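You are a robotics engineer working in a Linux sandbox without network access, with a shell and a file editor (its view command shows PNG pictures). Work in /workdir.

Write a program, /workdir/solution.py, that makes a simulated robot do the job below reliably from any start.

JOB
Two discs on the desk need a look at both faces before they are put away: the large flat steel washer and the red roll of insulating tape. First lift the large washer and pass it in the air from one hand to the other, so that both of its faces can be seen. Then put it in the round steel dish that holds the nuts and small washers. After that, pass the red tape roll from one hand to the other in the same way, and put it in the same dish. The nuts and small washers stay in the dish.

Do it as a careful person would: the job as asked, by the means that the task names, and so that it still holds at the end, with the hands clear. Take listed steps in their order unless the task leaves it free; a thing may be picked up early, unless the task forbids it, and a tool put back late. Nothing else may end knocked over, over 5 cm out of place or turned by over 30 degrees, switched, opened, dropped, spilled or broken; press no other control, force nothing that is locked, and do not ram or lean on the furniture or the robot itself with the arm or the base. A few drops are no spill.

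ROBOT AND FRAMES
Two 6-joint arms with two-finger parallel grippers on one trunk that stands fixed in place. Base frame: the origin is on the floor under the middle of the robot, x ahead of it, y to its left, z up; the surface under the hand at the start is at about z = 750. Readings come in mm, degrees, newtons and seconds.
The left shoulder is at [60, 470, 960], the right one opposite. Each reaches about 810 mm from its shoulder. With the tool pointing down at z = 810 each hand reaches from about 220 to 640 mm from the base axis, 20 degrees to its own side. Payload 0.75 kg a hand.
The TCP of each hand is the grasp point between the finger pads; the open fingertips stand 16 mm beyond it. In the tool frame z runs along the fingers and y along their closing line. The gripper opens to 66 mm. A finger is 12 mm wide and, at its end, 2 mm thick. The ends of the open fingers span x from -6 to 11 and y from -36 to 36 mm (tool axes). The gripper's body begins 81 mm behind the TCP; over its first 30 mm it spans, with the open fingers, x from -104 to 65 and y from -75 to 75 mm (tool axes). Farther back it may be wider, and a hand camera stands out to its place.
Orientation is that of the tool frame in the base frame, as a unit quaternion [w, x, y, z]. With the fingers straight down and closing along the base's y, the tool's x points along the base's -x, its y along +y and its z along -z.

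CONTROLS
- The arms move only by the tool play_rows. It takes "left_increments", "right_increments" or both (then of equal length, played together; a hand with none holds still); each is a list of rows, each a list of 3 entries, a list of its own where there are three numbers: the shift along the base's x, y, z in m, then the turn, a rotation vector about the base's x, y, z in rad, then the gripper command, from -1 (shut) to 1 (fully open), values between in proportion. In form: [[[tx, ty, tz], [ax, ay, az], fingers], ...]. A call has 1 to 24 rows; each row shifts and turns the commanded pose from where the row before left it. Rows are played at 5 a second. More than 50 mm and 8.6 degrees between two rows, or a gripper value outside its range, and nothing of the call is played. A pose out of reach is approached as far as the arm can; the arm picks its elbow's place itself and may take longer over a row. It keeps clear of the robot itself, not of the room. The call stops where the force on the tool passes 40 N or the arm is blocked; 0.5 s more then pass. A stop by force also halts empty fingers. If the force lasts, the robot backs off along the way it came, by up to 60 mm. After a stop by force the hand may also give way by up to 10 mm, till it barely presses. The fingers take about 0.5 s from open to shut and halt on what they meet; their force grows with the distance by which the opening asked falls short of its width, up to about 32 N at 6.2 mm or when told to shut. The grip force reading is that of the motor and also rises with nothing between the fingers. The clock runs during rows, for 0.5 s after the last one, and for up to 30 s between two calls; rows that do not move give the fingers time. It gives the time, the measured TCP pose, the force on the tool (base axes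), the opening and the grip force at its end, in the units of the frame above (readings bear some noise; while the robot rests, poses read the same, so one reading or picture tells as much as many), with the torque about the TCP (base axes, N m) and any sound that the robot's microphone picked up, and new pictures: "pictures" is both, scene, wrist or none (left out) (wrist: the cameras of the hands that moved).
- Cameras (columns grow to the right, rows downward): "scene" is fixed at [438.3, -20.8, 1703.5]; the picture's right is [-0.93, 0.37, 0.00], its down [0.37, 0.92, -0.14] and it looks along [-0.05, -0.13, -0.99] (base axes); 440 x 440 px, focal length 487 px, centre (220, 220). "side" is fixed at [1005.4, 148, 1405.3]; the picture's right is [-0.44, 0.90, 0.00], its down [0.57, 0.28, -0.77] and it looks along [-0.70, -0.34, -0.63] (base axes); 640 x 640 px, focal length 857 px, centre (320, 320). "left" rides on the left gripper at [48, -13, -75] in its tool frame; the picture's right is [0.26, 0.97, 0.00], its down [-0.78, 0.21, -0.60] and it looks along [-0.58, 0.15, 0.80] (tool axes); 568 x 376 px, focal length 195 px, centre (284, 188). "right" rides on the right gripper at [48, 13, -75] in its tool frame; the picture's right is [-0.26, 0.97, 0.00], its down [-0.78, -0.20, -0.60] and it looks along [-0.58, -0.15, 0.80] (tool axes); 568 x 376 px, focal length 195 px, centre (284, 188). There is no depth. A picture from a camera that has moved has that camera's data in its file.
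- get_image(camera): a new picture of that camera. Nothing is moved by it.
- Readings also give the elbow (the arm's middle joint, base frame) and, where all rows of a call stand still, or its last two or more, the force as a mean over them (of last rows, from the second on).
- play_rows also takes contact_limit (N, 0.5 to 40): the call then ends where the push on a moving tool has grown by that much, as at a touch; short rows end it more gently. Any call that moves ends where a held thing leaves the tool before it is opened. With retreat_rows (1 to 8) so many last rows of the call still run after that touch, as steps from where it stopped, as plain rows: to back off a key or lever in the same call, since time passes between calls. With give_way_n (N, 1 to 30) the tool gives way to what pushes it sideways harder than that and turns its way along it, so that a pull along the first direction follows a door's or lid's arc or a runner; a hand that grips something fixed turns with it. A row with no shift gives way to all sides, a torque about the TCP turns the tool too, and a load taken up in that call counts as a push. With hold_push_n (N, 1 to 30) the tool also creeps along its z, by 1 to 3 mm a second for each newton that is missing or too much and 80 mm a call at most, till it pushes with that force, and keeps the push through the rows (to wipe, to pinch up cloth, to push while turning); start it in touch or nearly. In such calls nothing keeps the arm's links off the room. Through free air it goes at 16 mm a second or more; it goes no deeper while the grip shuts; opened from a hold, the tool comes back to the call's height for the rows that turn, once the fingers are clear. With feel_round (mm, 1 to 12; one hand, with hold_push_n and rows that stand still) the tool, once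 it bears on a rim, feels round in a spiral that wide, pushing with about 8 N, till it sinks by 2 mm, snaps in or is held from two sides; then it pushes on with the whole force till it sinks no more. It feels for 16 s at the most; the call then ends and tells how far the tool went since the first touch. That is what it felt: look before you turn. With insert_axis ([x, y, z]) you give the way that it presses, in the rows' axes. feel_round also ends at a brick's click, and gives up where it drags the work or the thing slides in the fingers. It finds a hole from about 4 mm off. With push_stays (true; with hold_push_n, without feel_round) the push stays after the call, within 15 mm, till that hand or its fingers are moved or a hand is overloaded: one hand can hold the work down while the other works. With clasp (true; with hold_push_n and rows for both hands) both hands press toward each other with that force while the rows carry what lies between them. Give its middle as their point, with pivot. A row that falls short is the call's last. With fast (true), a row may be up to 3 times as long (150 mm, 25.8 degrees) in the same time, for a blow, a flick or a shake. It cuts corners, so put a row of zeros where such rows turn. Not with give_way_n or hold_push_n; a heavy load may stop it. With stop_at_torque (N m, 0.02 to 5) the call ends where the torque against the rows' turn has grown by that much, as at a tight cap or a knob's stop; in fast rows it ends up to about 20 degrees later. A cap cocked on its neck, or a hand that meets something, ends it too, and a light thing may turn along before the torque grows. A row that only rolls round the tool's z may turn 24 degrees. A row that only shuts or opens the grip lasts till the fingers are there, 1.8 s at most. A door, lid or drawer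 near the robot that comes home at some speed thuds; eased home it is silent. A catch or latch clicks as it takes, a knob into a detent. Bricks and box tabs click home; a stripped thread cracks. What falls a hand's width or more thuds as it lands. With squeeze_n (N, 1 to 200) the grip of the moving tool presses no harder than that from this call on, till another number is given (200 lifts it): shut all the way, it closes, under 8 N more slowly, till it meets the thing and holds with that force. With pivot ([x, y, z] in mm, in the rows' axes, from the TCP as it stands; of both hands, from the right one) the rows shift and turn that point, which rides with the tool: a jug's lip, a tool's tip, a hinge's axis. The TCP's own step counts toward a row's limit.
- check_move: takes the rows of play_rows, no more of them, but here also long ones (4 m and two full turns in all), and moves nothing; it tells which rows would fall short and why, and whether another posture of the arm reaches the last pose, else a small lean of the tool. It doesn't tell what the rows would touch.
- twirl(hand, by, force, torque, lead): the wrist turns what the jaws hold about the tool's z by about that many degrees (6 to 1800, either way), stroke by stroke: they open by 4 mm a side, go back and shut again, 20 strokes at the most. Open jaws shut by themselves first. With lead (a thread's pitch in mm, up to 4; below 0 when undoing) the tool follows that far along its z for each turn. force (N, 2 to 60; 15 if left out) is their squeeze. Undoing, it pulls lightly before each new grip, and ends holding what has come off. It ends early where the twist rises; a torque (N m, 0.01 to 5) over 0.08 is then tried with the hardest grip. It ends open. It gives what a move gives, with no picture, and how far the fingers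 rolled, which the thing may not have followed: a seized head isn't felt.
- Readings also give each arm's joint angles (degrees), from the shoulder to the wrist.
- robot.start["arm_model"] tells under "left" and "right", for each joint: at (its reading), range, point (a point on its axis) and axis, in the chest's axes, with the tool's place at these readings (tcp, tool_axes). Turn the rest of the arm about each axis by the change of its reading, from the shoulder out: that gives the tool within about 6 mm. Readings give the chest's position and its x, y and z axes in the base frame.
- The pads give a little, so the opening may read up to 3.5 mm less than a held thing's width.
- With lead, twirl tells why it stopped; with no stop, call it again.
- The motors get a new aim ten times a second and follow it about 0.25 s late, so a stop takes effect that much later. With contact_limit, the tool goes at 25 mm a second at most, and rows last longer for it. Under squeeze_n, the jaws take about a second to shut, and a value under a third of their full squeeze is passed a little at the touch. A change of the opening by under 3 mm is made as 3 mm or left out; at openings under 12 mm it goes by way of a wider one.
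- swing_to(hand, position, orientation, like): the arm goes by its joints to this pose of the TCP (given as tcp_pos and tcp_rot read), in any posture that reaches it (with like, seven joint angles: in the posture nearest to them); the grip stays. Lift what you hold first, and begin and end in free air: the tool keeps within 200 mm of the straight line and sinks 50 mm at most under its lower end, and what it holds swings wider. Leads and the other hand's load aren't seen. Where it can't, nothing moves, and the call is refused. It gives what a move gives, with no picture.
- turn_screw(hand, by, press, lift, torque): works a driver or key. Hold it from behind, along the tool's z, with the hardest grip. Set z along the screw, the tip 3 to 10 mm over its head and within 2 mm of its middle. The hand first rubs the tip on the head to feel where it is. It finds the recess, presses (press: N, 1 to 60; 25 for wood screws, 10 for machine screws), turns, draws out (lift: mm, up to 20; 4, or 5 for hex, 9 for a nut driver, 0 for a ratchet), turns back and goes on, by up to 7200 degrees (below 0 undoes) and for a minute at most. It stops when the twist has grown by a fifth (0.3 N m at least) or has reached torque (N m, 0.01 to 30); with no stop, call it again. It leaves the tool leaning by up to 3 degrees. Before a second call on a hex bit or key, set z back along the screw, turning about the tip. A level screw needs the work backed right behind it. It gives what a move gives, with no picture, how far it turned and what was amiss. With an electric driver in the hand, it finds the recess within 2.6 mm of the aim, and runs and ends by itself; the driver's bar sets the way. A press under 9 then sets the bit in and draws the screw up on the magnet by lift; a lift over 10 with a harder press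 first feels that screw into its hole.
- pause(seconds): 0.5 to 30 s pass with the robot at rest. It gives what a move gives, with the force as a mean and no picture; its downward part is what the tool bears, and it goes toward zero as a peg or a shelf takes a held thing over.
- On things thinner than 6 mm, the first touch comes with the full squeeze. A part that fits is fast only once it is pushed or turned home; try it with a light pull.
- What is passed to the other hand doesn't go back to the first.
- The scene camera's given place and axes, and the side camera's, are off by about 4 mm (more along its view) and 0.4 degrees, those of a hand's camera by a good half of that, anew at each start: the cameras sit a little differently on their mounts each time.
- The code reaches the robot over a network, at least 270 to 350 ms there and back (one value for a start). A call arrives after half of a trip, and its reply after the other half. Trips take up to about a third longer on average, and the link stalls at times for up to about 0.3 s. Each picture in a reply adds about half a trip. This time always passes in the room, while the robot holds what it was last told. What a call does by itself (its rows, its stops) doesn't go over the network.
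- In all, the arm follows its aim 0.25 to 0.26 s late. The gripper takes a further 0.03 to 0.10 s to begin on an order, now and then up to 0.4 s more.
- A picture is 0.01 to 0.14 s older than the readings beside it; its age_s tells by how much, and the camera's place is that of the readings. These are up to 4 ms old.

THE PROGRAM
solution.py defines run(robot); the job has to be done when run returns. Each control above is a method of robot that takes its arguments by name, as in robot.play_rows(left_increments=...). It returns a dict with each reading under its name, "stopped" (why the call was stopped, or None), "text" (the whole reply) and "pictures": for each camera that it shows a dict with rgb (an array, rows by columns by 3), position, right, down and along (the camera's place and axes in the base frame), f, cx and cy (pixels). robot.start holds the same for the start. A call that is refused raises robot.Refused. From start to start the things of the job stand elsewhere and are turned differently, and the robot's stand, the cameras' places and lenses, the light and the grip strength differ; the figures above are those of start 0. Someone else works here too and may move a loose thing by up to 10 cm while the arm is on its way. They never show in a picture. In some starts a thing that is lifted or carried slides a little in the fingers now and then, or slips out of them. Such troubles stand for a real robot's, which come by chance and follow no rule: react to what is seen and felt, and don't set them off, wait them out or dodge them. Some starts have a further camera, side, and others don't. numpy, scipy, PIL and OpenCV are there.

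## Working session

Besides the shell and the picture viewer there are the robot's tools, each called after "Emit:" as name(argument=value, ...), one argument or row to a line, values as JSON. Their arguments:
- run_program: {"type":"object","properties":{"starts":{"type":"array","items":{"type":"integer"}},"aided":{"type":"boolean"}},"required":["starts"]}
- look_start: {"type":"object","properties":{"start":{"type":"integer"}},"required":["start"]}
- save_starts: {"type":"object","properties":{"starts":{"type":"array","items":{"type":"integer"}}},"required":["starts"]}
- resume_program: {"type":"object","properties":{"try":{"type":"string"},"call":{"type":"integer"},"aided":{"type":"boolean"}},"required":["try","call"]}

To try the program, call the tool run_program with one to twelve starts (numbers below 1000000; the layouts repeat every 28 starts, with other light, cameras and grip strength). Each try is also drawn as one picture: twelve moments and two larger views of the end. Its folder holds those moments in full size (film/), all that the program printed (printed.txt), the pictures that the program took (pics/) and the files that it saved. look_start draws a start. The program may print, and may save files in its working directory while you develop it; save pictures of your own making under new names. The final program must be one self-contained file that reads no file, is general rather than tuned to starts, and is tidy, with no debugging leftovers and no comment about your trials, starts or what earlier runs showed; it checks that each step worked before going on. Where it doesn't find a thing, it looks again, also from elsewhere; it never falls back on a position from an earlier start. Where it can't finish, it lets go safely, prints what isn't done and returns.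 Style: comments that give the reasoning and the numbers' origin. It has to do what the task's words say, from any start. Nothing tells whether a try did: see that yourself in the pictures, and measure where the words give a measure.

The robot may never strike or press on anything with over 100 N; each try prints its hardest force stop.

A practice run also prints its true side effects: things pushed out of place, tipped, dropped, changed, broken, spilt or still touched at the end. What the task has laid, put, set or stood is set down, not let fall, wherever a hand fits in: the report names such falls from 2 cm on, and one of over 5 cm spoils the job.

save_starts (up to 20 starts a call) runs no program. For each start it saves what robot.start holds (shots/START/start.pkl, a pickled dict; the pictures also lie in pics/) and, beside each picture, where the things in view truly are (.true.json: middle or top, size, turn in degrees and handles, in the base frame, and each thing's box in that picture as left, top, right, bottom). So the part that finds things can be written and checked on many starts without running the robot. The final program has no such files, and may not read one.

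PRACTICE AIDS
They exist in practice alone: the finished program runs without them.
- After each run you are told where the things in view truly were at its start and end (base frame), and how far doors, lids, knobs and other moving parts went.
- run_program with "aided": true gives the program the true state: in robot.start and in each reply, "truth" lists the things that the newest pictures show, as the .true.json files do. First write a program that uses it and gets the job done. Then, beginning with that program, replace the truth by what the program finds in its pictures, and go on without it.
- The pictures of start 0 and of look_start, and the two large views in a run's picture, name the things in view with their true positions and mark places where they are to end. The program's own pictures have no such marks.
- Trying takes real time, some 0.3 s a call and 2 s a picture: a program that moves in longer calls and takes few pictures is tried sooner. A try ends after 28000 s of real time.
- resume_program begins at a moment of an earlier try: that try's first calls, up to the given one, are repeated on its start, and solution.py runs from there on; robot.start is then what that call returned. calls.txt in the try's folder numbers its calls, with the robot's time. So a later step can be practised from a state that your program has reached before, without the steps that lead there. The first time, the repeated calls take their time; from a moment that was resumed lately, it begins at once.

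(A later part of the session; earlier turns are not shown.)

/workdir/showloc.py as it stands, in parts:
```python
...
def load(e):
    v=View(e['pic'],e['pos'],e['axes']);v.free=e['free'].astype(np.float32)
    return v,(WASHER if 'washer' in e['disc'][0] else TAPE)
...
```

```bash
cd /workdir; ls; cat mk.sh; cat src/10_geom.py; cat src/20_vis.py
```

```text
base.py
corners.npy
dev.py
e1.py
hooks.py
kin.py
mk.sh
mont.py
pics
runs
shots
showloc.py
solution.py
src
start0
t.py
v
cd /workdir; cat src/*.py $@ hooks.py > solution.py; python3 -c "compile(open('solution.py').read(),'s','exec')"
from collections import namedtuple

import cv2
import numpy as np
from scipy.ndimage import map_coordinates
from scipy.optimize import least_squares
from scipy.spatial.transform import Rotation

# ---------------------------------------------------------------- the things
# Lengths are in mm and angles in degrees throughout.
DESK = 750.0
UP = np.array([0.0, 0.0, 1.0])

Disc = namedtuple("Disc", "name outer hole thick")      # two radii and the thickness
WASHER = Disc("large washer", 33.5, 15.5, 4.0)
TAPE = Disc("red tape roll", 31.0, 16.0, 19.0)
CHAMFER = 0.6           # of the washer's edges
CORE = 18.6             # outer radius of the tape's card core
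DISH_RADIUS = 74.0      # at the rim
DISH_RIM = 42.0         # above the desk
DISH_FLOOR = 14.0       # above the desk


# ------------------------------------------------------------------ geometry
def unit(v):
    v = np.asarray(v, float)
    return v / np.linalg.norm(v)


def turn(axis, degrees):
    return Rotation.from_rotvec(unit(axis) * np.radians(degrees)).as_matrix()


def rotvec(matrix):
    return Rotation.from_matrix(matrix).as_rotvec()


def angle(a, b):
    return np.degrees(np.arccos(np.clip(unit(a) @ unit(b), -1, 1)))


def least_turn(a, b):
    """The smallest rotation that takes direction a to direction b."""
    axis = np.cross(a, b)
    return turn(axis, angle(a, b)) if np.linalg.norm(axis) > 1e-9 else np.eye(3)


def plane_axes(normal):
    """Two unit vectors in the plane; for a level one, the base's x and y."""
    u = unit(np.cross([0.0, 1.0, 0.0] if abs(normal[1]) < 0.9 else UP, normal))
    return u, np.cross(normal, u)


def circle(centre, normal, radius, count):
    """Points on a circle, and the outward direction at each."""
    u, v = plane_axes(normal)
    t = np.linspace(0, 2 * np.pi, count, endpoint=False)[:, None]
    out = np.cos(t) * u + np.sin(t) * v
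    return centre + radius * out, out


X, Y, Z = np.eye(3)
DOWN = np.diag([-1.0, 1.0, -1.0])   # the tool's axes with the fingers straight down
# ------------------------------------------------------------------- pictures
class View:
    """One picture with its pinhole camera, in the base's or a tool's frame."""

    def __init__(self, picture, position=None, axes=None):
        self.position = np.array(picture["position"] if position is None else position, float)
        self.axes = (np.column_stack([picture[k] for k in ("right", "down", "along")])
                     if axes is None else axes)
        self.f = picture["f"]
        self.centre = np.array([picture["cx"], picture["cy"]])
        # A slight blur evens out the grain. Colour shares don't depend on the
        # exposure; the 20 added keeps them quiet in the black parts.
        self.rgb = cv2.GaussianBlur(picture["rgb"].astype(np.float32), (0, 0), 0.7)
        r, g, b = self.rgb.transpose(2, 0, 1)
        total = r + g + b + 20
        self.light = np.log(total)
        self.warm = (r - b) / total     # wood about 0.25, steel about 0
        self.red = (r - g) / total      # tape about 0.35, wood about 0.12
        self.free = np.ones(r.shape, np.float32)    # 0 where a finger hides the view

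    def project(self, points):
        c = (np.asarray(points) - self.position) @ self.axes
        return self.centre + self.f * c[..., :2] / np.maximum(c[..., 2:], 1e-3)

    def sample(self, image, pixels, outside=np.nan):
        return map_coordinates(image, [pixels[..., 1] - 0.5, pixels[..., 0] - 0.5],
                               order=1, cval=outside)

    def shows(self, pixels):
        return self.sample(self.free, pixels, 0.0) > 0.99

    def flatten(self, image, points):
        """The image's values at points in space; NaN where they can't be seen."""
        pixels = self.project(points)
        return np.where(self.shows(pixels), self.sample(image, pixels), np.nan).astype(np.float32)


CELL = 2.0      # of a search grid; about one pixel of the scene camera


def grid(centre, normal, half_u, half_v):
    u, v = plane_axes(normal)
    a = np.arange(-half_u, half_u + 1, CELL)[:, None, None]
    b = np.arange(-half_v, half_v + 1, CELL)[None, :, None]
    return centre + a * u + b * v


def sector_means(flat, r_from, r_to, sectors=12):
    """Around every cell, the mean in each sector of a band (NaN if mostly hidden)."""
    n = int(np.ceil(r_to / CELL))
    a, b = np.mgrid[-n:n + 1, -n:n + 1] * CELL
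    band = (np.hypot(a, b) >= r_from) & (np.hypot(a, b) <= r_to)
    index = ((np.arctan2(b, a) / (2 * np.pi) + 0.5) * sectors).astype(int) % sectors
    seen, values = np.isfinite(flat).astype(np.float32), np.nan_to_num(flat)
    means = []
    for k in range(sectors):
        kernel = (band & (index == k)).astype(np.float32)
        kernel /= kernel.sum()
        share = cv2.filter2D(seen, -1, kernel, borderType=cv2.BORDER_CONSTANT)
        total = cv2.filter2D(values, -1, kernel, borderType=cv2.BORDER_CONSTANT)
        means.append(np.where(share > 0.6, total / np.maximum(share, 0.6), np.nan))
    return np.array(means)


def all_round(contrast, least=6):
    """Mean of the weaker half of the visible sectors: only a round thing scores."""
    count = np.isfinite(contrast).sum(0)
    ordered = np.sort(np.nan_to_num(contrast, nan=9.0), axis=0)
    weak = np.arange(len(contrast))[:, None, None] < (count + 1) // 2
    return np.where(count >= least, (ordered * weak).sum(0) / np.maximum(weak.sum(0), 1), -1.0)


def search(view, thing, points):
    """Where on a grid of points the thing's upper face fits best, and how well."""
    if thing is WASHER:         # a grey band, with wood both inside and outside
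        flat = view.flatten(view.warm, points)
        band = sector_means(flat, 19, 30)
        contrast = np.minimum(sector_means(flat, 37, 44) - band,
                              1.5 * (sector_means(flat, 0, 11, 1) - band))
    elif thing is TAPE:         # a red band; its red side may show outside the face
        flat = view.flatten(view.red, points)
        band = sector_means(flat, 21, 29)
        contrast = band - np.fmax(sector_means(flat, 8, 16),
                                  0.5 * (sector_means(flat, 33, 38) + sector_means(flat, 44, 50)))
    else:                       # the dish: a grey disc on wood
        flat = view.flatten(view.warm, points)
        inside = np.maximum(sector_means(flat, 58, 71), sector_means(flat, 15, 55))
        contrast = sector_means(flat, 77, 88) - inside
    score = all_round(contrast)
    best = np.unravel_index(score.argmax(), score.shape)
    return points[best], score[best]
```

```bash
cd /workdir; cat src/25_hand.py; cat src/30_arm.py
```

```text
# ------------------------------------------------------- the cameras on the hands
# A fingertip's outline in the tool frame, as the hand camera shows it: the two
# corners of its end, and the slopes of the two edges that run back from them.
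TIP_Z = 16.0
TIP_CORNERS_X = (8.6, -1.6)
TIP_X = float(np.mean(TIP_CORNERS_X))
NEAR_EDGE, FAR_EDGE = np.array([0.22, 0.387, -1.0]), np.array([-0.343, 0.089, -1.0])


def finger_outline(side, opening, length):
    mirror = np.array([1.0, side, 1.0])
    near, far = (np.array([x, opening / 2, TIP_Z]) for x in TIP_CORNERS_X)
    return np.array([near + length * NEAR_EDGE, near, far, far + length * FAR_EDGE]) * mirror


def outline_points(view, side, opening):
    """Pixels along a finger's outline, and the outward direction at each."""
    corners = view.project(finger_outline(side, opening, 22.0))
    share = np.linspace(0.15, 0.85, 10)[:, None]
    pixels, normals = [], []
    for a, b in zip(corners[:-1], corners[1:]):
        normal = unit([b[1] - a[1], a[0] - b[0]])
        normal *= np.sign(normal @ (a - corners.mean(0)))
        pixels.append(a + share * (b - a))
        normals.append(np.tile(normal, (len(share), 1)))
    return np.vstack(pixels), np.vstack(normals)


def find_mount(view, opening):
    """The camera's true place on the tool, from where it shows the open fingertips.

    A mount is off by about 2 mm, which would go straight into every aim.
    Returns None if the black fingers don't stand out from what is behind them.
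    """
    given, bright = view.position.copy(), view.rgb[..., 0]
    shifts = np.stack(np.meshgrid(*[np.arange(-18, 19)] * 2), -1).reshape(-1, 1, 2)
    steps = np.arange(-3, 3.01, 0.25)
    edges = []
    for side in (-1, 1):
        pixels, normals = outline_points(view, side, opening)
        rise = (view.sample(bright, pixels + shifts + 1.5 * normals)
                - view.sample(bright, pixels + shifts - 1.5 * normals))
        pixels = pixels + shifts[np.clip(rise, -30, 30).mean(1).argmax()]
        profile = view.sample(bright, pixels[:, None] + steps[:, None] * normals[:, None])
        weight = np.clip(np.gradient(profile, axis=1), 0, None) ** 4 + 1e-9
        edges.append(pixels + (weight @ steps / weight.sum(1))[:, None] * normals)

    def misses(offset):
        view.position = given + offset
        found = [outline_points(view, side, opening) for side in (-1, 1)]
        return np.concatenate([((e - p) * n).sum(1) for e, (p, n) in zip(edges, found)])

    fit = least_squares(misses, np.zeros(3), loss="cauchy", f_scale=0.5)
    view.position = given
    good = np.mean(abs(fit.fun) < 0.8) > 0.8 and np.linalg.norm(fit.x) < 10
    return given + fit.x if good else None


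def hide_fingers(view, opening):
    height, width = view.free.shape
    for side in (-1, 1):
        outline = view.project(finger_outline(side, opening, 50.0))
        ends = [outline[k] + 400 * unit(outline[k] - outline[j]) for k, j in ((3, 2), (0, 1))]
        corner = [width / 2 + side * 2 * width, 3 * height]
        polygon = np.vstack([outline, ends[0], corner, ends[1]])
        cv2.fillPoly(view.free, [np.round(polygon - 0.5).astype(np.int32)], 0.0)
    view.free = cv2.erode(view.free, np.ones((3, 3), np.uint8))


# ------------------------------------------------------------ the pose of a disc
# centre and normal are those of the face toward the camera; share is the part
# of the disc's outline, as far as it is in view, that the picture bears out.
Fit = namedtuple("Fit", "centre normal share count")
RAYS = 72       # points on each of the two circles


def wall_shows(view, disc, centre, normal):
    """For each point of the outer, then the inner circle: is the side wall in view?"""
    out = circle(centre, normal, 1.0, RAYS)[1]
    sideways = out @ (view.position - centre)
    return np.concatenate([sideways > disc.outer, sideways < disc.hole])


def edge_points(disc, centre, normal, walls):
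    """The edges that a disc shows (edges x points x 3), and the way off its face."""
    out = circle(centre, normal, 1.0, RAYS)[1]
    away, outer = np.vstack([out, -out]), np.repeat([True, False], RAYS)
    if disc is TAPE:    # where the red ends: the side wall is red too, the core is not
        edges = [(np.where(outer, disc.outer, CORE), np.where(outer & walls, disc.thick, 0.0))]
    else:               # the end of the flat face, and the outline beyond chamfer and wall
        radius = np.where(outer, disc.outer, disc.hole)
        edges = [(radius - np.where(outer, CHAMFER, -CHAMFER), np.zeros(2 * RAYS)),
                 (radius, np.where(walls, disc.thick - CHAMFER, CHAMFER))]
    return np.array([centre + r[:, None] * np.vstack([out, out]) - d[:, None] * normal
                     for r, d in edges]), away


def edge_pixels(view, disc, centre, normal, walls):
    points, away = edge_points(disc, centre, normal, walls)
    pixels = view.project(points)
    along = view.project(points[0] + np.cross(normal, away)) - pixels[0]
    across = along[:, ::-1] * [1, -1] / np.linalg.norm(along, axis=1, keepdims=True)
    across *= np.sign(((view.project(points[0] + away) - pixels[0]) * across).sum(1))[:, None]
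    return pixels, across


def edge_strength(view, disc, pixels, across, span):
    """How clearly the face ends at these pixels; about 1 for a plain edge."""
    def step(image):
        return (view.sample(image, pixels + span * across, 0.0)
                - view.sample(image, pixels - span * across, 0.0))
    if disc is TAPE:
        return np.maximum(-step(view.red), 0) / 0.1
    # Steel is told from wood by its colour and from the other hand by its brightness.
    return np.hypot(step(view.light) / 0.3, step(view.warm) / 0.1)


def fit_disc(view, disc, centre, normal, lean):
    """Fit the disc's pose to its edges, from a guess good to a few pixels.

    lean is how many degrees the guessed normal may be off.
    """
    u, v = plane_axes(normal)
    state = np.array([*centre, 0.0, 0.0])

    def pose(x):
        return x[:3], unit(normal + np.radians(x[3]) * u + np.radians(x[4]) * v)

    for reach in (7.0, 5.0, 3.5, 2.5, 2.0):
        walls = wall_shows(view, disc, *pose(state))
        pixels, across = edge_pixels(view, disc, *pose(state), walls)
        middle = pixels.mean(0)
        steps = np.arange(-reach - 2, reach + 2.01, 0.25)
        line = middle[:, None] + steps[:, None] * across[:, None]
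        strength = edge_strength(view, disc, line, across[:, None], 1.0)
        peak = np.zeros(strength.shape, bool)
        peak[:, 1:-1] = (strength[:, 1:-1] > strength[:, :-2]) & (strength[:, 1:-1] >= strength[:, 2:])
        peak &= strength > np.maximum(0.4 * strength.max(1, keepdims=True), 0.25)
        peak &= view.shows(line + 1.5 * across[:, None]) & view.shows(line - 1.5 * across[:, None])
        # Each edge takes the nearest peak; a peak that two edges want goes to the nearer.
        expected = ((pixels - middle) * across).sum(2)
        gaps = np.where(peak, abs(steps - expected[..., None]), np.inf)
        found, gap = steps[gaps.argmin(2)], gaps.min(2)
        in_view = view.shows(middle + 2 * across) & view.shows(middle - 2 * across)
        used = in_view & (gap < reach) & ((found != found[::-1]) | (gap <= gap[::-1]))
        if used.any(0).sum() < 25:
            return Fit(*pose(state), 0.0, 0)

        def misses(x):
            model = view.project(edge_points(disc, *pose(x), walls)[0])
            return found - ((model - middle) * across).sum(2)

        state = least_squares(lambda x: np.concatenate([misses(x)[used], x[3:] / lean]),
                              state, loss="cauchy", f_scale=reach / 4, max_nfev=30).x
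    count = int((used & (abs(misses(state)) < 1.0)).any(0).sum())
    return Fit(*pose(state), count / in_view.sum(), count)


def guesses(view, disc, centre, normal, spread):
    """The three places within spread of a guess at which the disc's edges fit best."""
    ray = unit(centre - view.position)
    two_pixels = 2.0 * np.linalg.norm(centre - view.position) / view.f
    side = np.arange(-spread, spread + 0.01, two_pixels)
    u, v = plane_axes(normal)
    lateral = (side[:, None, None] * u + side[None, :, None] * v).reshape(-1, 3)
    places, scores = [], []
    for depth in np.arange(-2, 3) * min(spread / 2.5, 7.0):
        middle = centre + depth * ray
        walls = wall_shows(view, disc, middle, normal)
        across = edge_pixels(view, disc, middle, normal, walls)[1][::2]
        points = edge_points(disc, middle, normal, walls)[0].mean(0)[::2]
        pixels = view.project(points + lateral[:, None])
        seen = view.shows(pixels + 2 * across) & view.shows(pixels - 2 * across)
        strength = np.minimum(edge_strength(view, disc, pixels, across, 1.8), 1.0) * seen
        places.append(middle + lateral)
        scores.append(strength.sum(1) / (seen.sum(1) + 15))
    places, scores = np.vstack(places), np.concatenate(scores)
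    for _ in range(3):
        place = places[scores.argmax()]
        yield place
        scores[np.linalg.norm(np.cross(places - place, ray), axis=1) < 5] = -1


def locate(view, disc, centre, normal, spread, lean=4.0):
    """The disc's pose if it is within about spread of the guess, else None."""
    best = None
    for place in guesses(view, disc, centre, normal, spread):
        fit = fit_disc(view, disc, place, normal, lean)
        if fit.share > 0.62 and fit.count > 40 and angle(fit.normal, normal) < 3 * lean + 3:
            if best is None or fit.share > best.share:
                best = fit
            if fit.share > 0.9:
                break
    return best
# ------------------------------------------------------------------- the arms
# Link lengths as robot.start["arm_model"] gives them; the left arm mirrors the right.
SIDE = {"left": -1.0, "right": 1.0}
OTHER = {"left": "right", "right": "left"}
UPPER_ARM, FOREARM, WRIST_TO_TCP = np.hypot(300.0, 60.0), 300.0, 199.8
ELBOW_BEND = np.degrees(np.arctan2(60.0, 300.0))
TOOL_AXES = np.array([[0, 0, 1.0], [0, 1.0, 0], [-1.0, 0, 0]])
FULL_OPENING = 66.0
# Friction lets each joint trail its command by about this many degrees, either
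# way. At the shoulder that is 10 mm at the tool, so every move leads by it.
PLAY = np.array([0.1, 1.0, 0.5, 0.2, 0.25, 0.1])


class Trouble(Exception):
    """A step didn't work; the message says what was seen or felt."""


def shoulder(hand):
    return np.array([60.0, -470.0 * SIDE[hand], 960.0])


def forward(hand, q):
    s = SIDE[hand]
    waist = turn(Z, s * q[0])
    elbow = shoulder(hand) + UPPER_ARM * waist @ turn(Y, q[1] + ELBOW_BEND) @ Z
    forearm = waist @ turn(Y, q[1] + q[2] - 90)
    axes = forearm @ turn(X, s * q[3]) @ turn(Y, q[4]) @ turn(X, s * q[5]) @ TOOL_AXES
    return elbow + FOREARM * forearm[:, 0] + WRIST_TO_TCP * axes[:, 2], axes


def inverse(hand, position, axes):
    """The six joint angles for a pose, with the elbow up and the wrist bent down."""
    s = SIDE[hand]
    wrist = position - WRIST_TO_TCP * axes[:, 2] - shoulder(hand)
    far = np.linalg.norm(wrist)
    if far > UPPER_ARM + FOREARM - 2:
        raise Trouble(f"a pose is out of the {hand} arm's reach")
    rise = np.degrees(np.arccos((UPPER_ARM ** 2 + far ** 2 - FOREARM ** 2) / (2 * UPPER_ARM * far)))
    bend = np.degrees(np.arccos((far ** 2 - UPPER_ARM ** 2 - FOREARM ** 2) / (2 * UPPER_ARM * FOREARM)))
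    waist = np.degrees(np.arctan2(wrist[1], wrist[0]))
    q1, q2 = angle(wrist, Z) - rise - ELBOW_BEND, bend + ELBOW_BEND
    rest = (turn(Z, waist) @ turn(Y, q1 + q2 - 90)).T @ axes @ TOOL_AXES.T
    a, b, c = Rotation.from_matrix(rest).as_euler("XYX", degrees=True)
    return np.array([s * waist, q1, q2, s * a, b, s * c])


def steps_between(start, end, step, degrees):
    return max(1, int(np.ceil(max(np.linalg.norm(end[0] - start[0]) / step,
                                  np.degrees(np.linalg.norm(rotvec(end[1] @ start[1].T))) / degrees))))


class Arm:
    """One arm: its readings, its moves and its camera."""

    def __init__(self, rig, hand):
        self.rig, self.hand = rig, hand
        self.lead = np.zeros(6)     # where each command stands within its joint's play
        self.opening = FULL_OPENING  # as last commanded
        position, axes = self.pose
        camera = View(rig.reply["pictures"][hand])
        self.camera_axes = axes.T @ camera.axes
        self.mount = axes.T @ (camera.position - position)
        self.calibrated = False

    @property
    def pose(self):
        w, x, y, z = self.rig.reply[self.hand + "_tcp_rot"]
        return (np.array(self.rig.reply[self.hand + "_tcp_pos"], float),
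                Rotation.from_quat([x, y, z, w]).as_matrix())

    @property
    def joints(self):
        return inverse(self.hand, *self.pose)

    @property
    def width(self):
        return self.rig.reply[self.hand + "_grip_width"]

    def line(self, position, axes, step=30.0):
        """Joint angles along the straight way to a pose."""
        start, start_axes = self.pose
        count = steps_between(self.pose, (position, axes), step, 6.0)
        swing = rotvec(axes @ start_axes.T)
        return [inverse(self.hand, start + t * (position - start),
                        Rotation.from_rotvec(t * swing).as_matrix() @ start_axes)
                for t in np.linspace(0, 1, count + 1)[1:]]

    def arc(self, position, axes, step=35.0):
        """Joint angles along an even turn of all joints, which keeps within their ranges."""
        start, end = self.joints, inverse(self.hand, position, axes)
        count = max(steps_between(self.pose, (position, axes), step, 6.0),
                    int(np.ceil(abs(end - start).max() / 7.0)))
        return list(np.linspace(start, end, count + 1)[1:])

    def rows(self, path):
        """Rows that take the joints along a path, each led by its play."""
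        before = self.joints
        aim = forward(self.hand, before + self.lead)
        grip = 2 * self.opening / FULL_OPENING - 1
        rows = []
        for q in path:
            # A wish of a quarter degree takes up all of the play; noise takes up little.
            self.lead = np.clip(self.lead + 8 * PLAY * (q - before), -PLAY, PLAY)
            new = forward(self.hand, q + self.lead)
            parts = steps_between(aim, new, 48.0, 8.3)      # a row's limits
            rows += [[((new[0] - aim[0]) / (1000 * parts)).tolist(),
                      (rotvec(new[1] @ aim[1].T) / parts).tolist(), grip]] * parts
            before, aim = q, new
        return rows

    def still(self):
        return [[0.0, 0.0, 0.0], [0.0, 0.0, 0.0], 2 * self.opening / FULL_OPENING - 1]

    def move(self, position, axes, step=30.0, look=False):
        self.rig.play({self: self.line(position, axes, step)}, look)

    def shift(self, offset, step=30.0, look=False):
        position, axes = self.pose
        self.move(position + offset, axes, step, look)

    def settle(self, position, axes, within=1.5, tries=3):
        """Move until the readings agree with a pose."""
        for _ in range(tries):
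            self.move(position, axes)
            here, here_axes = self.pose
            if np.linalg.norm(here - position) < within and angle(here_axes[:, 2], axes[:, 2]) < 1:
                break

    def fingers(self, opening, look=False):
        self.opening = opening
        self.rig.play({self: []}, look, still=3)

    def view(self):
        """The hand camera's newest picture, in the tool's frame."""
        view = View(self.rig.picture(self.hand), self.mount, self.camera_axes)
        if not self.calibrated and self.width > 30 and self.opening > 30:
            mount = find_mount(view, self.width)
            if mount is not None:
                self.mount = view.position = mount
                self.calibrated = True
        hide_fingers(view, self.width)
        return view


class Rig:
    """The robot, with its newest readings."""

    def __init__(self, robot):
        self.robot, self.reply = robot, robot.start
        self.arms = {hand: Arm(self, hand) for hand in SIDE}

    def play(self, paths, look=False, still=1):
        """Play the arms' paths together; the still rows let the soft joints come to rest."""
        rows = {arm: arm.rows(path) for arm, path in paths.items()}
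        count = max(len(r) for r in rows.values()) + still
        rows = {arm: r + [arm.still()] * (count - len(r)) for arm, r in rows.items()}
        for first in range(0, count, 24):
            call = {arm.hand + "_increments": r[first:first + 24] for arm, r in rows.items()}
            if look and first + 24 >= count:
                call["pictures"] = "wrist"
            self.reply = self.robot.play_rows(**call)
            if self.reply["stopped"]:
                for arm in paths:
                    arm.lead = np.zeros(6)
                raise Trouble(self.reply["stopped"])

    def picture(self, camera):
        """A picture taken since the last move."""
        pictures = self.reply.setdefault("pictures", {})
        if camera not in pictures:
            pictures[camera] = self.robot.get_image(camera=camera)["pictures"][camera]
        return pictures[camera]
```

```bash
cd /workdir; cat e1.py; cat hooks.py; cat dev.py; cat showloc.py; cat mont.py
```

```text
TIP=np.array([TIP_X,0,TIP_Z])
def want(disc,sign,depth,tilt):
    n=-np.array([np.sin(np.radians(tilt)),0,np.cos(np.radians(tilt))])
    return TIP+sign*(disc.outer+disc.hole)/2*Y+depth*n,n
def pick(arm,disc,c,sign,axes):
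    depth=4 if disc is WASHER else 12
    w,n=want(disc,sign,-100,0)
    arm.rig.play({arm:arm.arc(c-axes@w,axes)},True)
    nw=UP
    for k,d in enumerate((-30,-7,-7,depth+(5 if disc is WASHER else 0))):
        p,R=arm.pose;F=least_turn(nw,UP)
        f=locate(arm.view(),disc,(F@R).T@(c-p),R.T@nw,25 if k==0 else 10)
        nw=unit(R@f.normal+(nw if k else 0));F=least_turn(nw,UP);c=p+F@R@f.centre;dbg('c',c,np.degrees(nw))
        arm.opening=34
        w,n=want(disc,sign,d,0);arm.move(c-axes@w,F.T@axes,step=30 if k==0 else 8,look=True)
    f=locate(arm.view(),disc,want(disc,sign,depth,0)[0],n,8)
    arm.fingers(0,True)
    f=locate(arm.view(),disc,want(disc,sign,depth,0)[0],n,8)
    arm.shift(40*UP,10,True)
    f=locate(arm.view(),disc,want(disc,sign,depth,0)[0],n,8)
    arm.shift(110*UP)
    return f
def over(g,t,disc,f,gs,pre):
    M=np.array([420,0,960.])
    Rg=turn(X,90*SIDE[g.hand])@DOWN
    ts=gs
    g.rig.play({g:g.arc(M-Rg@f.centre,Rg)},True)
    f=locate(g.view(),disc,f.centre,f.normal,8)
    p,R=g.pose;n=-R@f.normal;c=p+R@f.centre+disc.thick*n
    Rt=turn(X,90*SIDE[t.hand])@DOWN
    depth=10 if disc is WASHER else 12
    w,nt=want(disc,ts,-80,pre);Rt=least_turn(Rt@nt,n)@Rt
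    t.opening=36
    t.rig.play({t:t.arc(c-Rt@w,Rt)},True)
    for k,d in enumerate((-30,-7,-7,depth)):
        p,R=t.pose
        f=locate(t.view(),disc,R.T@(c-p),R.T@n,25 if k==0 else 10)
        if f is None: t.rig.picture('side');return None
        n=unit(R@f.normal+(n if k else 0));c=p+R@f.centre;dbg('c',c,np.degrees(n))
        w,nt=want(disc,ts,d,pre);Rt=least_turn(Rt@nt,n)@Rt
        t.move(c-Rt@w,Rt,step=30 if k==0 else 8,look=True)
    f=locate(t.view(),disc,w,nt,8)
    t.fingers(0,True);dbg('giver w',g.width);t.rig.picture('side')
    f=locate(t.view(),disc,w,nt,8)
    g.fingers(32);dbg('taker w',t.width)
    g.shift(-70*g.pose[1][:,2],12)
    f=locate(t.view(),disc,w,nt,8)
    return f
def park(h): return np.array([330,-540*SIDE[h],1020.]),DOWN
def run(robot):
    rig=Rig(robot);L,R=rig.arms['left'],rig.arms['right']
    rig.play({a:a.arc(*park(a.hand)) for a in(L,R)})
    v=View(rig.picture('scene'))
    c={th:search(v,th,grid(np.array([500,0,z]),UP,330,550))[0] for th,z in((WASHER,754),(TAPE,769),('dish',792))}
    for disc,g,t in((WASHER,L,R),(TAPE,R,L)):
        gs=-SIDE[g.hand]
        f=pick(g,disc,c[disc],gs,DOWN)
        d=c['dish']-shoulder(t.hand);far=np.hypot(*d[:2])-15;tilt=max(0,np.degrees(np.arcsin((far-578)/216)));dbg('tilt',tilt)
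        pre=max(0,tilt/2)
        M=np.array([420,0,960.])
        f=over(g,t,disc,f,gs,pre)
        if f is None: return
        rig.play({g:g.arc(*park(g.hand))})
        A=turn(Z,np.degrees(np.arctan2(d[1],d[0])))@turn(Y,-tilt)@DOWN
        goal=c['dish']-15*unit([d[0],d[1],0]);goal[2]=900
        rig.play({t:t.arc(goal-A@f.centre,A)},True)
        f=locate(t.view(),disc,f.centre,f.normal,8)
        for z in(850,810):
            goal[2]=z+disc.thick;t.move(goal-A@f.centre,A,look=True)
        goal[2]=768+disc.thick+30*np.sin(np.radians(tilt-pre));t.move(goal-A@f.centre,A,8,look=True);rig.picture('side')
        t.fingers(30,True);t.shift(-30*A[:,2],8,True);t.shift(80*UP,look=True)
        rig.play({t:t.arc(*park(t.hand))});rig.picture('scene')

# ---- development hooks
import pickle as _pk, os as _os
np.set_printoptions(precision=1,suppress=True,linewidth=250)
_F=open('dbg.txt','w'); _LOC=[]
def dbg(*a): print(*a,file=_F,flush=True)
_mv=Arm.move
def _move(s,p,R,*a,**k):
    try: _mv(s,p,R,*a,**k)
    finally: dbg('  mv',s.hand[0],'t%.0f'%s.rig.reply['time_s'],p,'err',s.pose[0]-p,np.degrees(rotvec(s.pose[1]@R.T)),'F',s.rig.reply[s.hand+'_force'],'w',s.width,'q',np.delete(s.rig.reply[s.hand+'_joint angles'],2).round())
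Arm.move=_move
_fg=Arm.fingers
def _fingers(s,o,*a,**k):
    p=s.pose[0]
    try: _fg(s,o,*a,**k)
    finally: dbg('  fingers',s.hand[0],o,'->',s.width,'gf',s.rig.reply[s.hand+'_gripper_force'],'moved',s.pose[0]-p,'F',s.rig.reply[s.hand+'_force'])
Arm.fingers=_fingers
_vi=View.__init__
def _init(s,pic,*a,**k): _vi(s,pic,*a,**k); s.pic=pic
View.__init__=_init
_lo=locate
def locate(v,disc,c,n,*a,**k):
    f=_lo(v,disc,c,n,*a,**k)
    _LOC.append(dict(pic=v.pic,pos=v.position,axes=v.axes,free=v.free>.5,disc=tuple(disc),c=c,n=n,a=a,k=k,fit=f and tuple(f)))
    dbg('  loc',len(_LOC)-1,disc.name[-6:],'guess',c,np.degrees(n)[:2],'fit',*((f.centre,np.degrees(f.normal)[:2],round(f.share,2),f.count) if f else (None,)))
    return f
_run=run
def run(robot):
    try: _run(robot)
    finally: _pk.dump(_LOC,open('loc.pkl','wb'))
import pickle,json,time,glob,sys
for f in sorted(glob.glob('/workdir/src/*.py')): exec(compile(open(f).read(),f,'exec'))
from mont import mont
np.set_printoptions(precision=2,suppress=True,linewidth=200)
def qR(q): return Rotation.from_quat([q[1],q[2],q[3],q[0]]).as_matrix()
def toolview(r,h,pic=None):
    p=pic or r['pictures'][h];P=np.array(r[h+'_tcp_pos']);R=qR(r[h+'_tcp_rot'])
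    return View(p,R.T@(p['position']-P),R.T@np.c_[p['right'],p['down'],p['along']]),P,R
def draw(v,disc,fit,box=(130,10,440,260),k=2,gam=.7):
    im=(255*(v.rgb/255)**gam).astype(np.uint8); im[v.free<.5]=(im[v.free<.5]*[1,1,.5]).astype(np.uint8)
    im=cv2.resize(im,None,fx=k,fy=k,interpolation=cv2.INTER_CUBIC)
    if fit is not None:
        for p in edge_pixels(v,disc,fit[0],fit[1],wall_shows(v,disc,fit[0],fit[1]))[0].reshape(-1,2): cv2.circle(im,(int(p[0]*k),int(p[1]*k)),k//3,(0,255,0),-1)
    return im[box[1]*k:box[3]*k,box[0]*k:box[2]*k].copy()
exec(open('/workdir/dev.py').read())
def load(e):
    v=View(e['pic'],e['pos'],e['axes']);v.free=e['free'].astype(np.float32)
    return v,(WASHER if 'washer' in e['disc'][0] else TAPE)
if __name__=='__main__':
    L=pickle.load(open(sys.argv[1]+'/loc.pkl','rb'));idx=[int(a) for a in sys.argv[2:]] or range(len(L));ims=[]
    for i in idx:
        v,d=load(L[i]);k=2 if len(idx)<7 else 1
        ims.append(draw(v,d,L[i]['fit'],(130,20,440,250),k))
    mont(ims,'v/a.png',3 if len(idx)<7 else 5,1,list(idx))
import sys,numpy as np
from PIL import Image,ImageDraw
def mont(files,out,cols,scale=1,labels=None):
    ims=[Image.open(f).convert('RGB') if isinstance(f,str) else Image.fromarray(f) for f in files]
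    w=int(max(i.width for i in ims)*scale);h=int(max(i.height for i in ims)*scale)
    rows=(len(ims)+cols-1)//cols
    M=Image.new('RGB',(w*cols,h*rows))
    d=ImageDraw.Draw(M)
    for k,i in enumerate(ims):
        M.paste(i.resize((int(i.width*scale),int(i.height*scale)),Image.LANCZOS),((k%cols)*w,(k//cols)*h))
        d.text(((k%cols)*w+3,(k//cols)*h+3),str(labels[k]) if labels else (files[k][-30:] if isinstance(files[k],str) else str(k)),fill=(255,255,0))
    M.save(out)
if __name__=='__main__':
    mont(sys.argv[4:],sys.argv[1],int(sys.argv[2]),float(sys.argv[3]))
```

```bash
cd /workdir; sed -i 's/TAPE = Disc("red tape roll", 31.0, 16.0, 19.0)/TAPE = Disc("red tape roll", 31.0, 16.8, 19.0)/; s/CORE = 18.6 /CORE = 20.6 /' src/10_geom.py; python3 - <<'E'
import json,glob
for s in range(28):
    j=json.load(open(f'/workdir/shots/{s}/pics/000_scene.true.json'))
    if s==0: print(json.dumps(j)[:2500])
E
ls shots/0/pics
```

```text
{"time_s": 0.0, "things": [{"name": "large steel washer", "centre": [432.0, -24.0, 752.0], "size": [67.0, 67.0, 4.0], "yaw": -147.0, "tilt": 0, "foot_top_z": [750.0, 754.0], "box": [211, 270, 245, 305]}, {"name": "steel parts dish", "centre": [611.0, -138.0, 771.0], "size": [150.0, 146.0, 42.0], "yaw": 155.0, "tilt": 0, "foot_top_z": [750.0, 792.0], "box": [77, 226, 157, 306]}, {"name": "insulating tape", "centre": [436.0, -219.0, 759.0], "size": [62.0, 62.0, 19.0], "yaw": 44.0, "tilt": 0, "foot_top_z": [750.0, 769.0], "box": [173, 180, 205, 212]}, {"name": "blue press top", "centre": [431.0, -447.0, 850.0], "handles": [[434.0, -441.0, 852.0]], "moves": "turns", "axis": [-0.9, 0.44, 0.0], "pivot": [431.0, -447.0, 849.0], "now": 0.0, "shut_open": [0.0, 20.0], "box": [139, 68, 150, 79]}, {"name": "gel bottle cap", "centre": [431.0, -447.0,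 836.0], "size": [23.0, 23.0, 20.0], "yaw": 154.0, "tilt": 0, "foot_top_z": [826.0, 846.0], "box": [138, 67, 153, 85]}, {"name": "hand gel bottle", "centre": [431.0, -447.0, 794.0], "size": [38.0, 25.0, 89.0], "yaw": 154.0, "tilt": 0, "foot_top_z": [750.0, 839.0], "box": [137, 75, 161, 98]}, {"name": "nut", "centre": [580.0, -143.0, 768.0], "size": [19.0, 16.0, 8.0], "yaw": 155.0, "tilt": 0, "foot_top_z": [764.0, 772.0], "box": [128, 253, 139, 263]}, {"name": "nut", "centre": [598.0, -165.0, 768.0], "size": [19.0, 16.0, 8.0], "yaw": -165.0, "tilt": 0, "foot_top_z": [764.0, 772.0], "box": [116, 246, 126, 256]}, {"name": "nut", "centre": [625.0, -167.0, 768.0], "size": [19.0, 16.0, 8.0], "yaw": 165.0, "tilt": 0, "foot_top_z": [764.0, 772.0], "box": [102, 250, 113, 260]}, {"name": "washer", "centre": [606.0, -111.0, 765.0], "size": [24.0, 24.0, 3.0], "yaw": 155.0, "tilt": 0, "foot_top_z": [764.0, 767.0], "box": [121, 272, 133, 285]}, {"name": "washer", "centre": [638.0, -127.0, 765.0], "size": [24.0, 24.0, 3.0], "yaw": 155.0, "tilt": 0, "foot_top_z": [764.0, 767.0], "box": [102, 271, 115, 284]}]}
000_left.json
000_left.png
000_left.true.json
000_right.json
000_right.png
000_right.true.json
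000_scene.json
000_scene.png
000_scene.true.json
000_side.json
000_side.png
000_side.true.json
```

View /workdir/start0/pics/000_side.png

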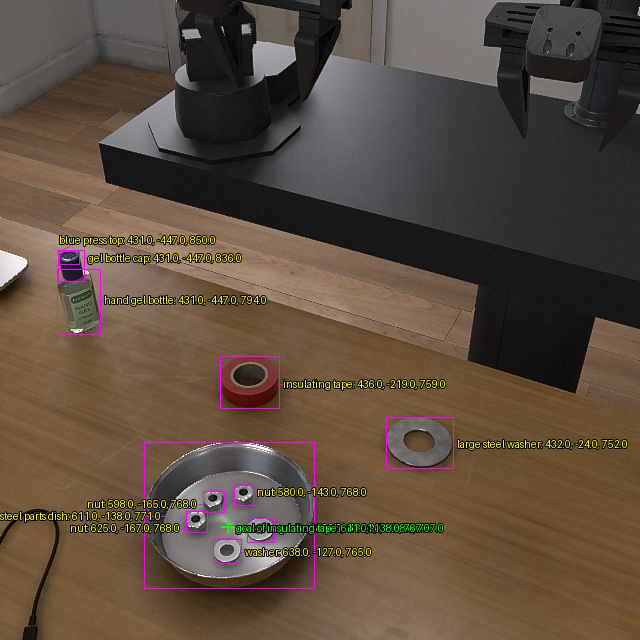

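```bash
cd /workdir; cat > lay.py <<'E'
import json,glob,numpy as np
def truth(s):
    T={}
    for f in glob.glob(f'/workdir/shots/{s}/pics/*.true.json'):
        for t in json.load(open(f))['things']:
            if t['name'] not in('nut','washer'): T[t['name']]=np.array(t['centre'])
    return T
if __name__=='__main__':
    L=np.array([60,470]);R=np.array([60,-470])
    for s in range(28):
        T=truth(s);o=f'{s:2d}'
        for k in('large steel washer','insulating tape','steel parts dish'):
            c=T.get(k,np.zeros(3))[:2];o+=f' | {k[-6:]} {c[0]:4.0f},{c[1]:5.0f} L{np.linalg.norm(c-L):4.0f} R{np.linalg.norm(c-R):4.0f}'
        print(o,'| gel',T.get('hand gel bottle',np.zeros(3))[:2],[k for k in T if k not in('large steel washer','insulating tape','steel parts dish','hand gel bottle','gel bottle cap','blue press top')])
E
python3 lay.py; python3 mont.py v/a.png 7 0.5 $(for s in $(seq 0 27); do echo shots/$s/pics/000_scene.png; done)
```

```text
 0 | washer  432,  -24 L 618 R 581 | g tape  436, -219 L 785 R 452 | s dish  611, -138 L 821 R 643 | gel [ 431. -447.] []
 1 | washer  314,   50 L 491 R 579 | g tape  378, -255 L 792 R 384 | s dish  454,  -50 L 652 R 576 | gel [ 315. -343.] ['rechargeable battery']
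 2 | washer  281,  205 L 345 R 710 | g tape  295,   16 L 511 R 540 | s dish  520,  166 L 551 R 785 | gel [ 381. -126.] ['rechargeable battery', 'battery rack']
 3 | washer  342,   10 L 540 R 557 | g tape  392, -185 L 734 R 438 | s dish  574,  -69 L 745 R 652 | gel [ 369. -293.] []
 4 | washer  458,   43 L 584 R 649 | g tape  474, -173 L 765 R 510 | s dish  657,  -91 L 819 R 707 | gel [ 431. -387.] []
 5 | washer  429,   79 L 538 R 661 | g tape  346,  -63 L 605 R 497 | s dish  603,   17 L 707 R 729 | gel [ 431. -258.] ['rechargeable battery']
 6 | washer  468,  169 L 507 R 758 | g tape  330,  -92 L 623 R 465 | s dish  577,  -64 L 743 R 657 | gel [ 400. -343.] []
 7 | washer  422,  310 L 396 R 860 | g tape  387,   75 L 513 R 636 | s dish  554,  108 L 612 R 760 | gel [ 381. -161.] ['rechargeable battery']
 8 | washer  409,   93 L 514 R 662 | g tape  398,  -92 L 656 R 507 | s dish  626,  -42 L 763 R 710 | gel [0. 0.] []
 9 | washer  378,   43 L 532 R 604 | g tape  412, -177 L 737 R 458 | s dish  618,  -35 L 753 R 708 | gel [ 481. -289.] ['rechargeable battery']
10 | washer  523,  242 L 516 R 849 | g tape  442,  -21 L 622 R 590 | s dish  597,   36 L 690 R 738 | gel [ 431. -203.] ['rechargeable battery', 'battery rack']
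11 | washer  447,   48 L 573 R 647 | g tape  488, -101 L 714 R 565 | s dish  632,  -62 L 781 R 703 | gel [ 431. -309.] []
12 | washer  279,  175 L 367 R 681 | g tape  332,  -35 L 574 R 513 | s dish  520,   29 L 637 R 679 | gel [ 336. -243.] ['small usb plug']
13 | washer  447,   22 L 592 R 626 | g tape  445, -267 L 832 R 435 | s dish  618,  -70 L 777 R 687 | gel [ 481. -385.] []
14 | washer  481,  218 L 491 R 807 | g tape  435,  -80 L 666 R 541 | s dish  601,   58 L 680 R 756 | gel [ 503. -293.] []
15 | washer  402,  -12 L 591 R 572 | g tape  353, -325 L 847 R 327 | s dish  570, -156 L 807 R 599 | gel [ 431. -449.] ['parts scale']
16 | washer  372,   -6 L 569 R 559 | g tape  452, -168 L 749 R 495 | s dish  564,  -29 L 709 R 670 | gel [ 381. -312.] ['battery rack']
17 | washer  447,  129 L 516 R 713 | g tape  316, -128 L 650 R 427 | s dish  532,  -50 L 702 R 632 | gel [ 381. -296.] ['rechargeable battery', 'battery rack']
18 | washer  413,  160 L 470 R 722 | g tape  404, -142 L 702 R 475 | s dish  560,  -33 L 709 R 664 | gel [ 381. -276.] ['rechargeable battery', 'battery rack']
19 | washer  374,  103 L 483 R 653 | g tape  466, -191 L 776 R 493 | s dish  536,    0 L 669 R 669 | gel [ 397. -293.] []
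20 | washer  322,  129 L 430 R 654 | g tape  482, -119 L 725 R 549 | s dish  520,   75 L 606 R 713 | gel [ 381. -217.] ['rechargeable battery', 'battery rack']
21 | washer  430,   10 L 590 R 606 | g tape  407,  -98 L 666 R 509 | s dish  635,  -55 L 779 R 709 | gel [ 481. -268.] ['rechargeable battery']
22 | washer  409,  200 L 441 R 755 | g tape  431, -117 L 694 R 512 | s dish  620,   90 L 677 R 792 | gel [ 481. -203.] []
23 | washer  318,  100 L 451 R 626 | g tape  269, -174 L 677 R 362 | s dish  512,  -20 L 667 R 638 | gel [ 272. -343.] ['rechargeable battery', 'battery rack']
24 | washer  380,  312 L 357 R 845 | g tape  334,   47 L 504 R 585 | s dish  570,  108 L 625 R 771 | gel [ 431. -184.] ['rechargeable battery', 'battery rack']
25 | washer  408,  175 L 456 R 733 | g tape  392,  -42 L 610 R 542 | s dish  586,   58 L 668 R 745 | gel [ 381. -213.] ['rechargeable battery', 'battery rack']
26 | washer  267,   82 L 440 R 590 | g tape  359, -142 L 681 R 444 | s dish  527,   26 L 644 R 681 | gel [ 331. -226.] ['rechargeable battery', 'battery rack']
27 | washer  359,  193 L 408 R 727 | g tape  379,  -74 L 631 R 509 | s dish  565,   70 L 644 R 739 | gel [ 380. -293.] []
```

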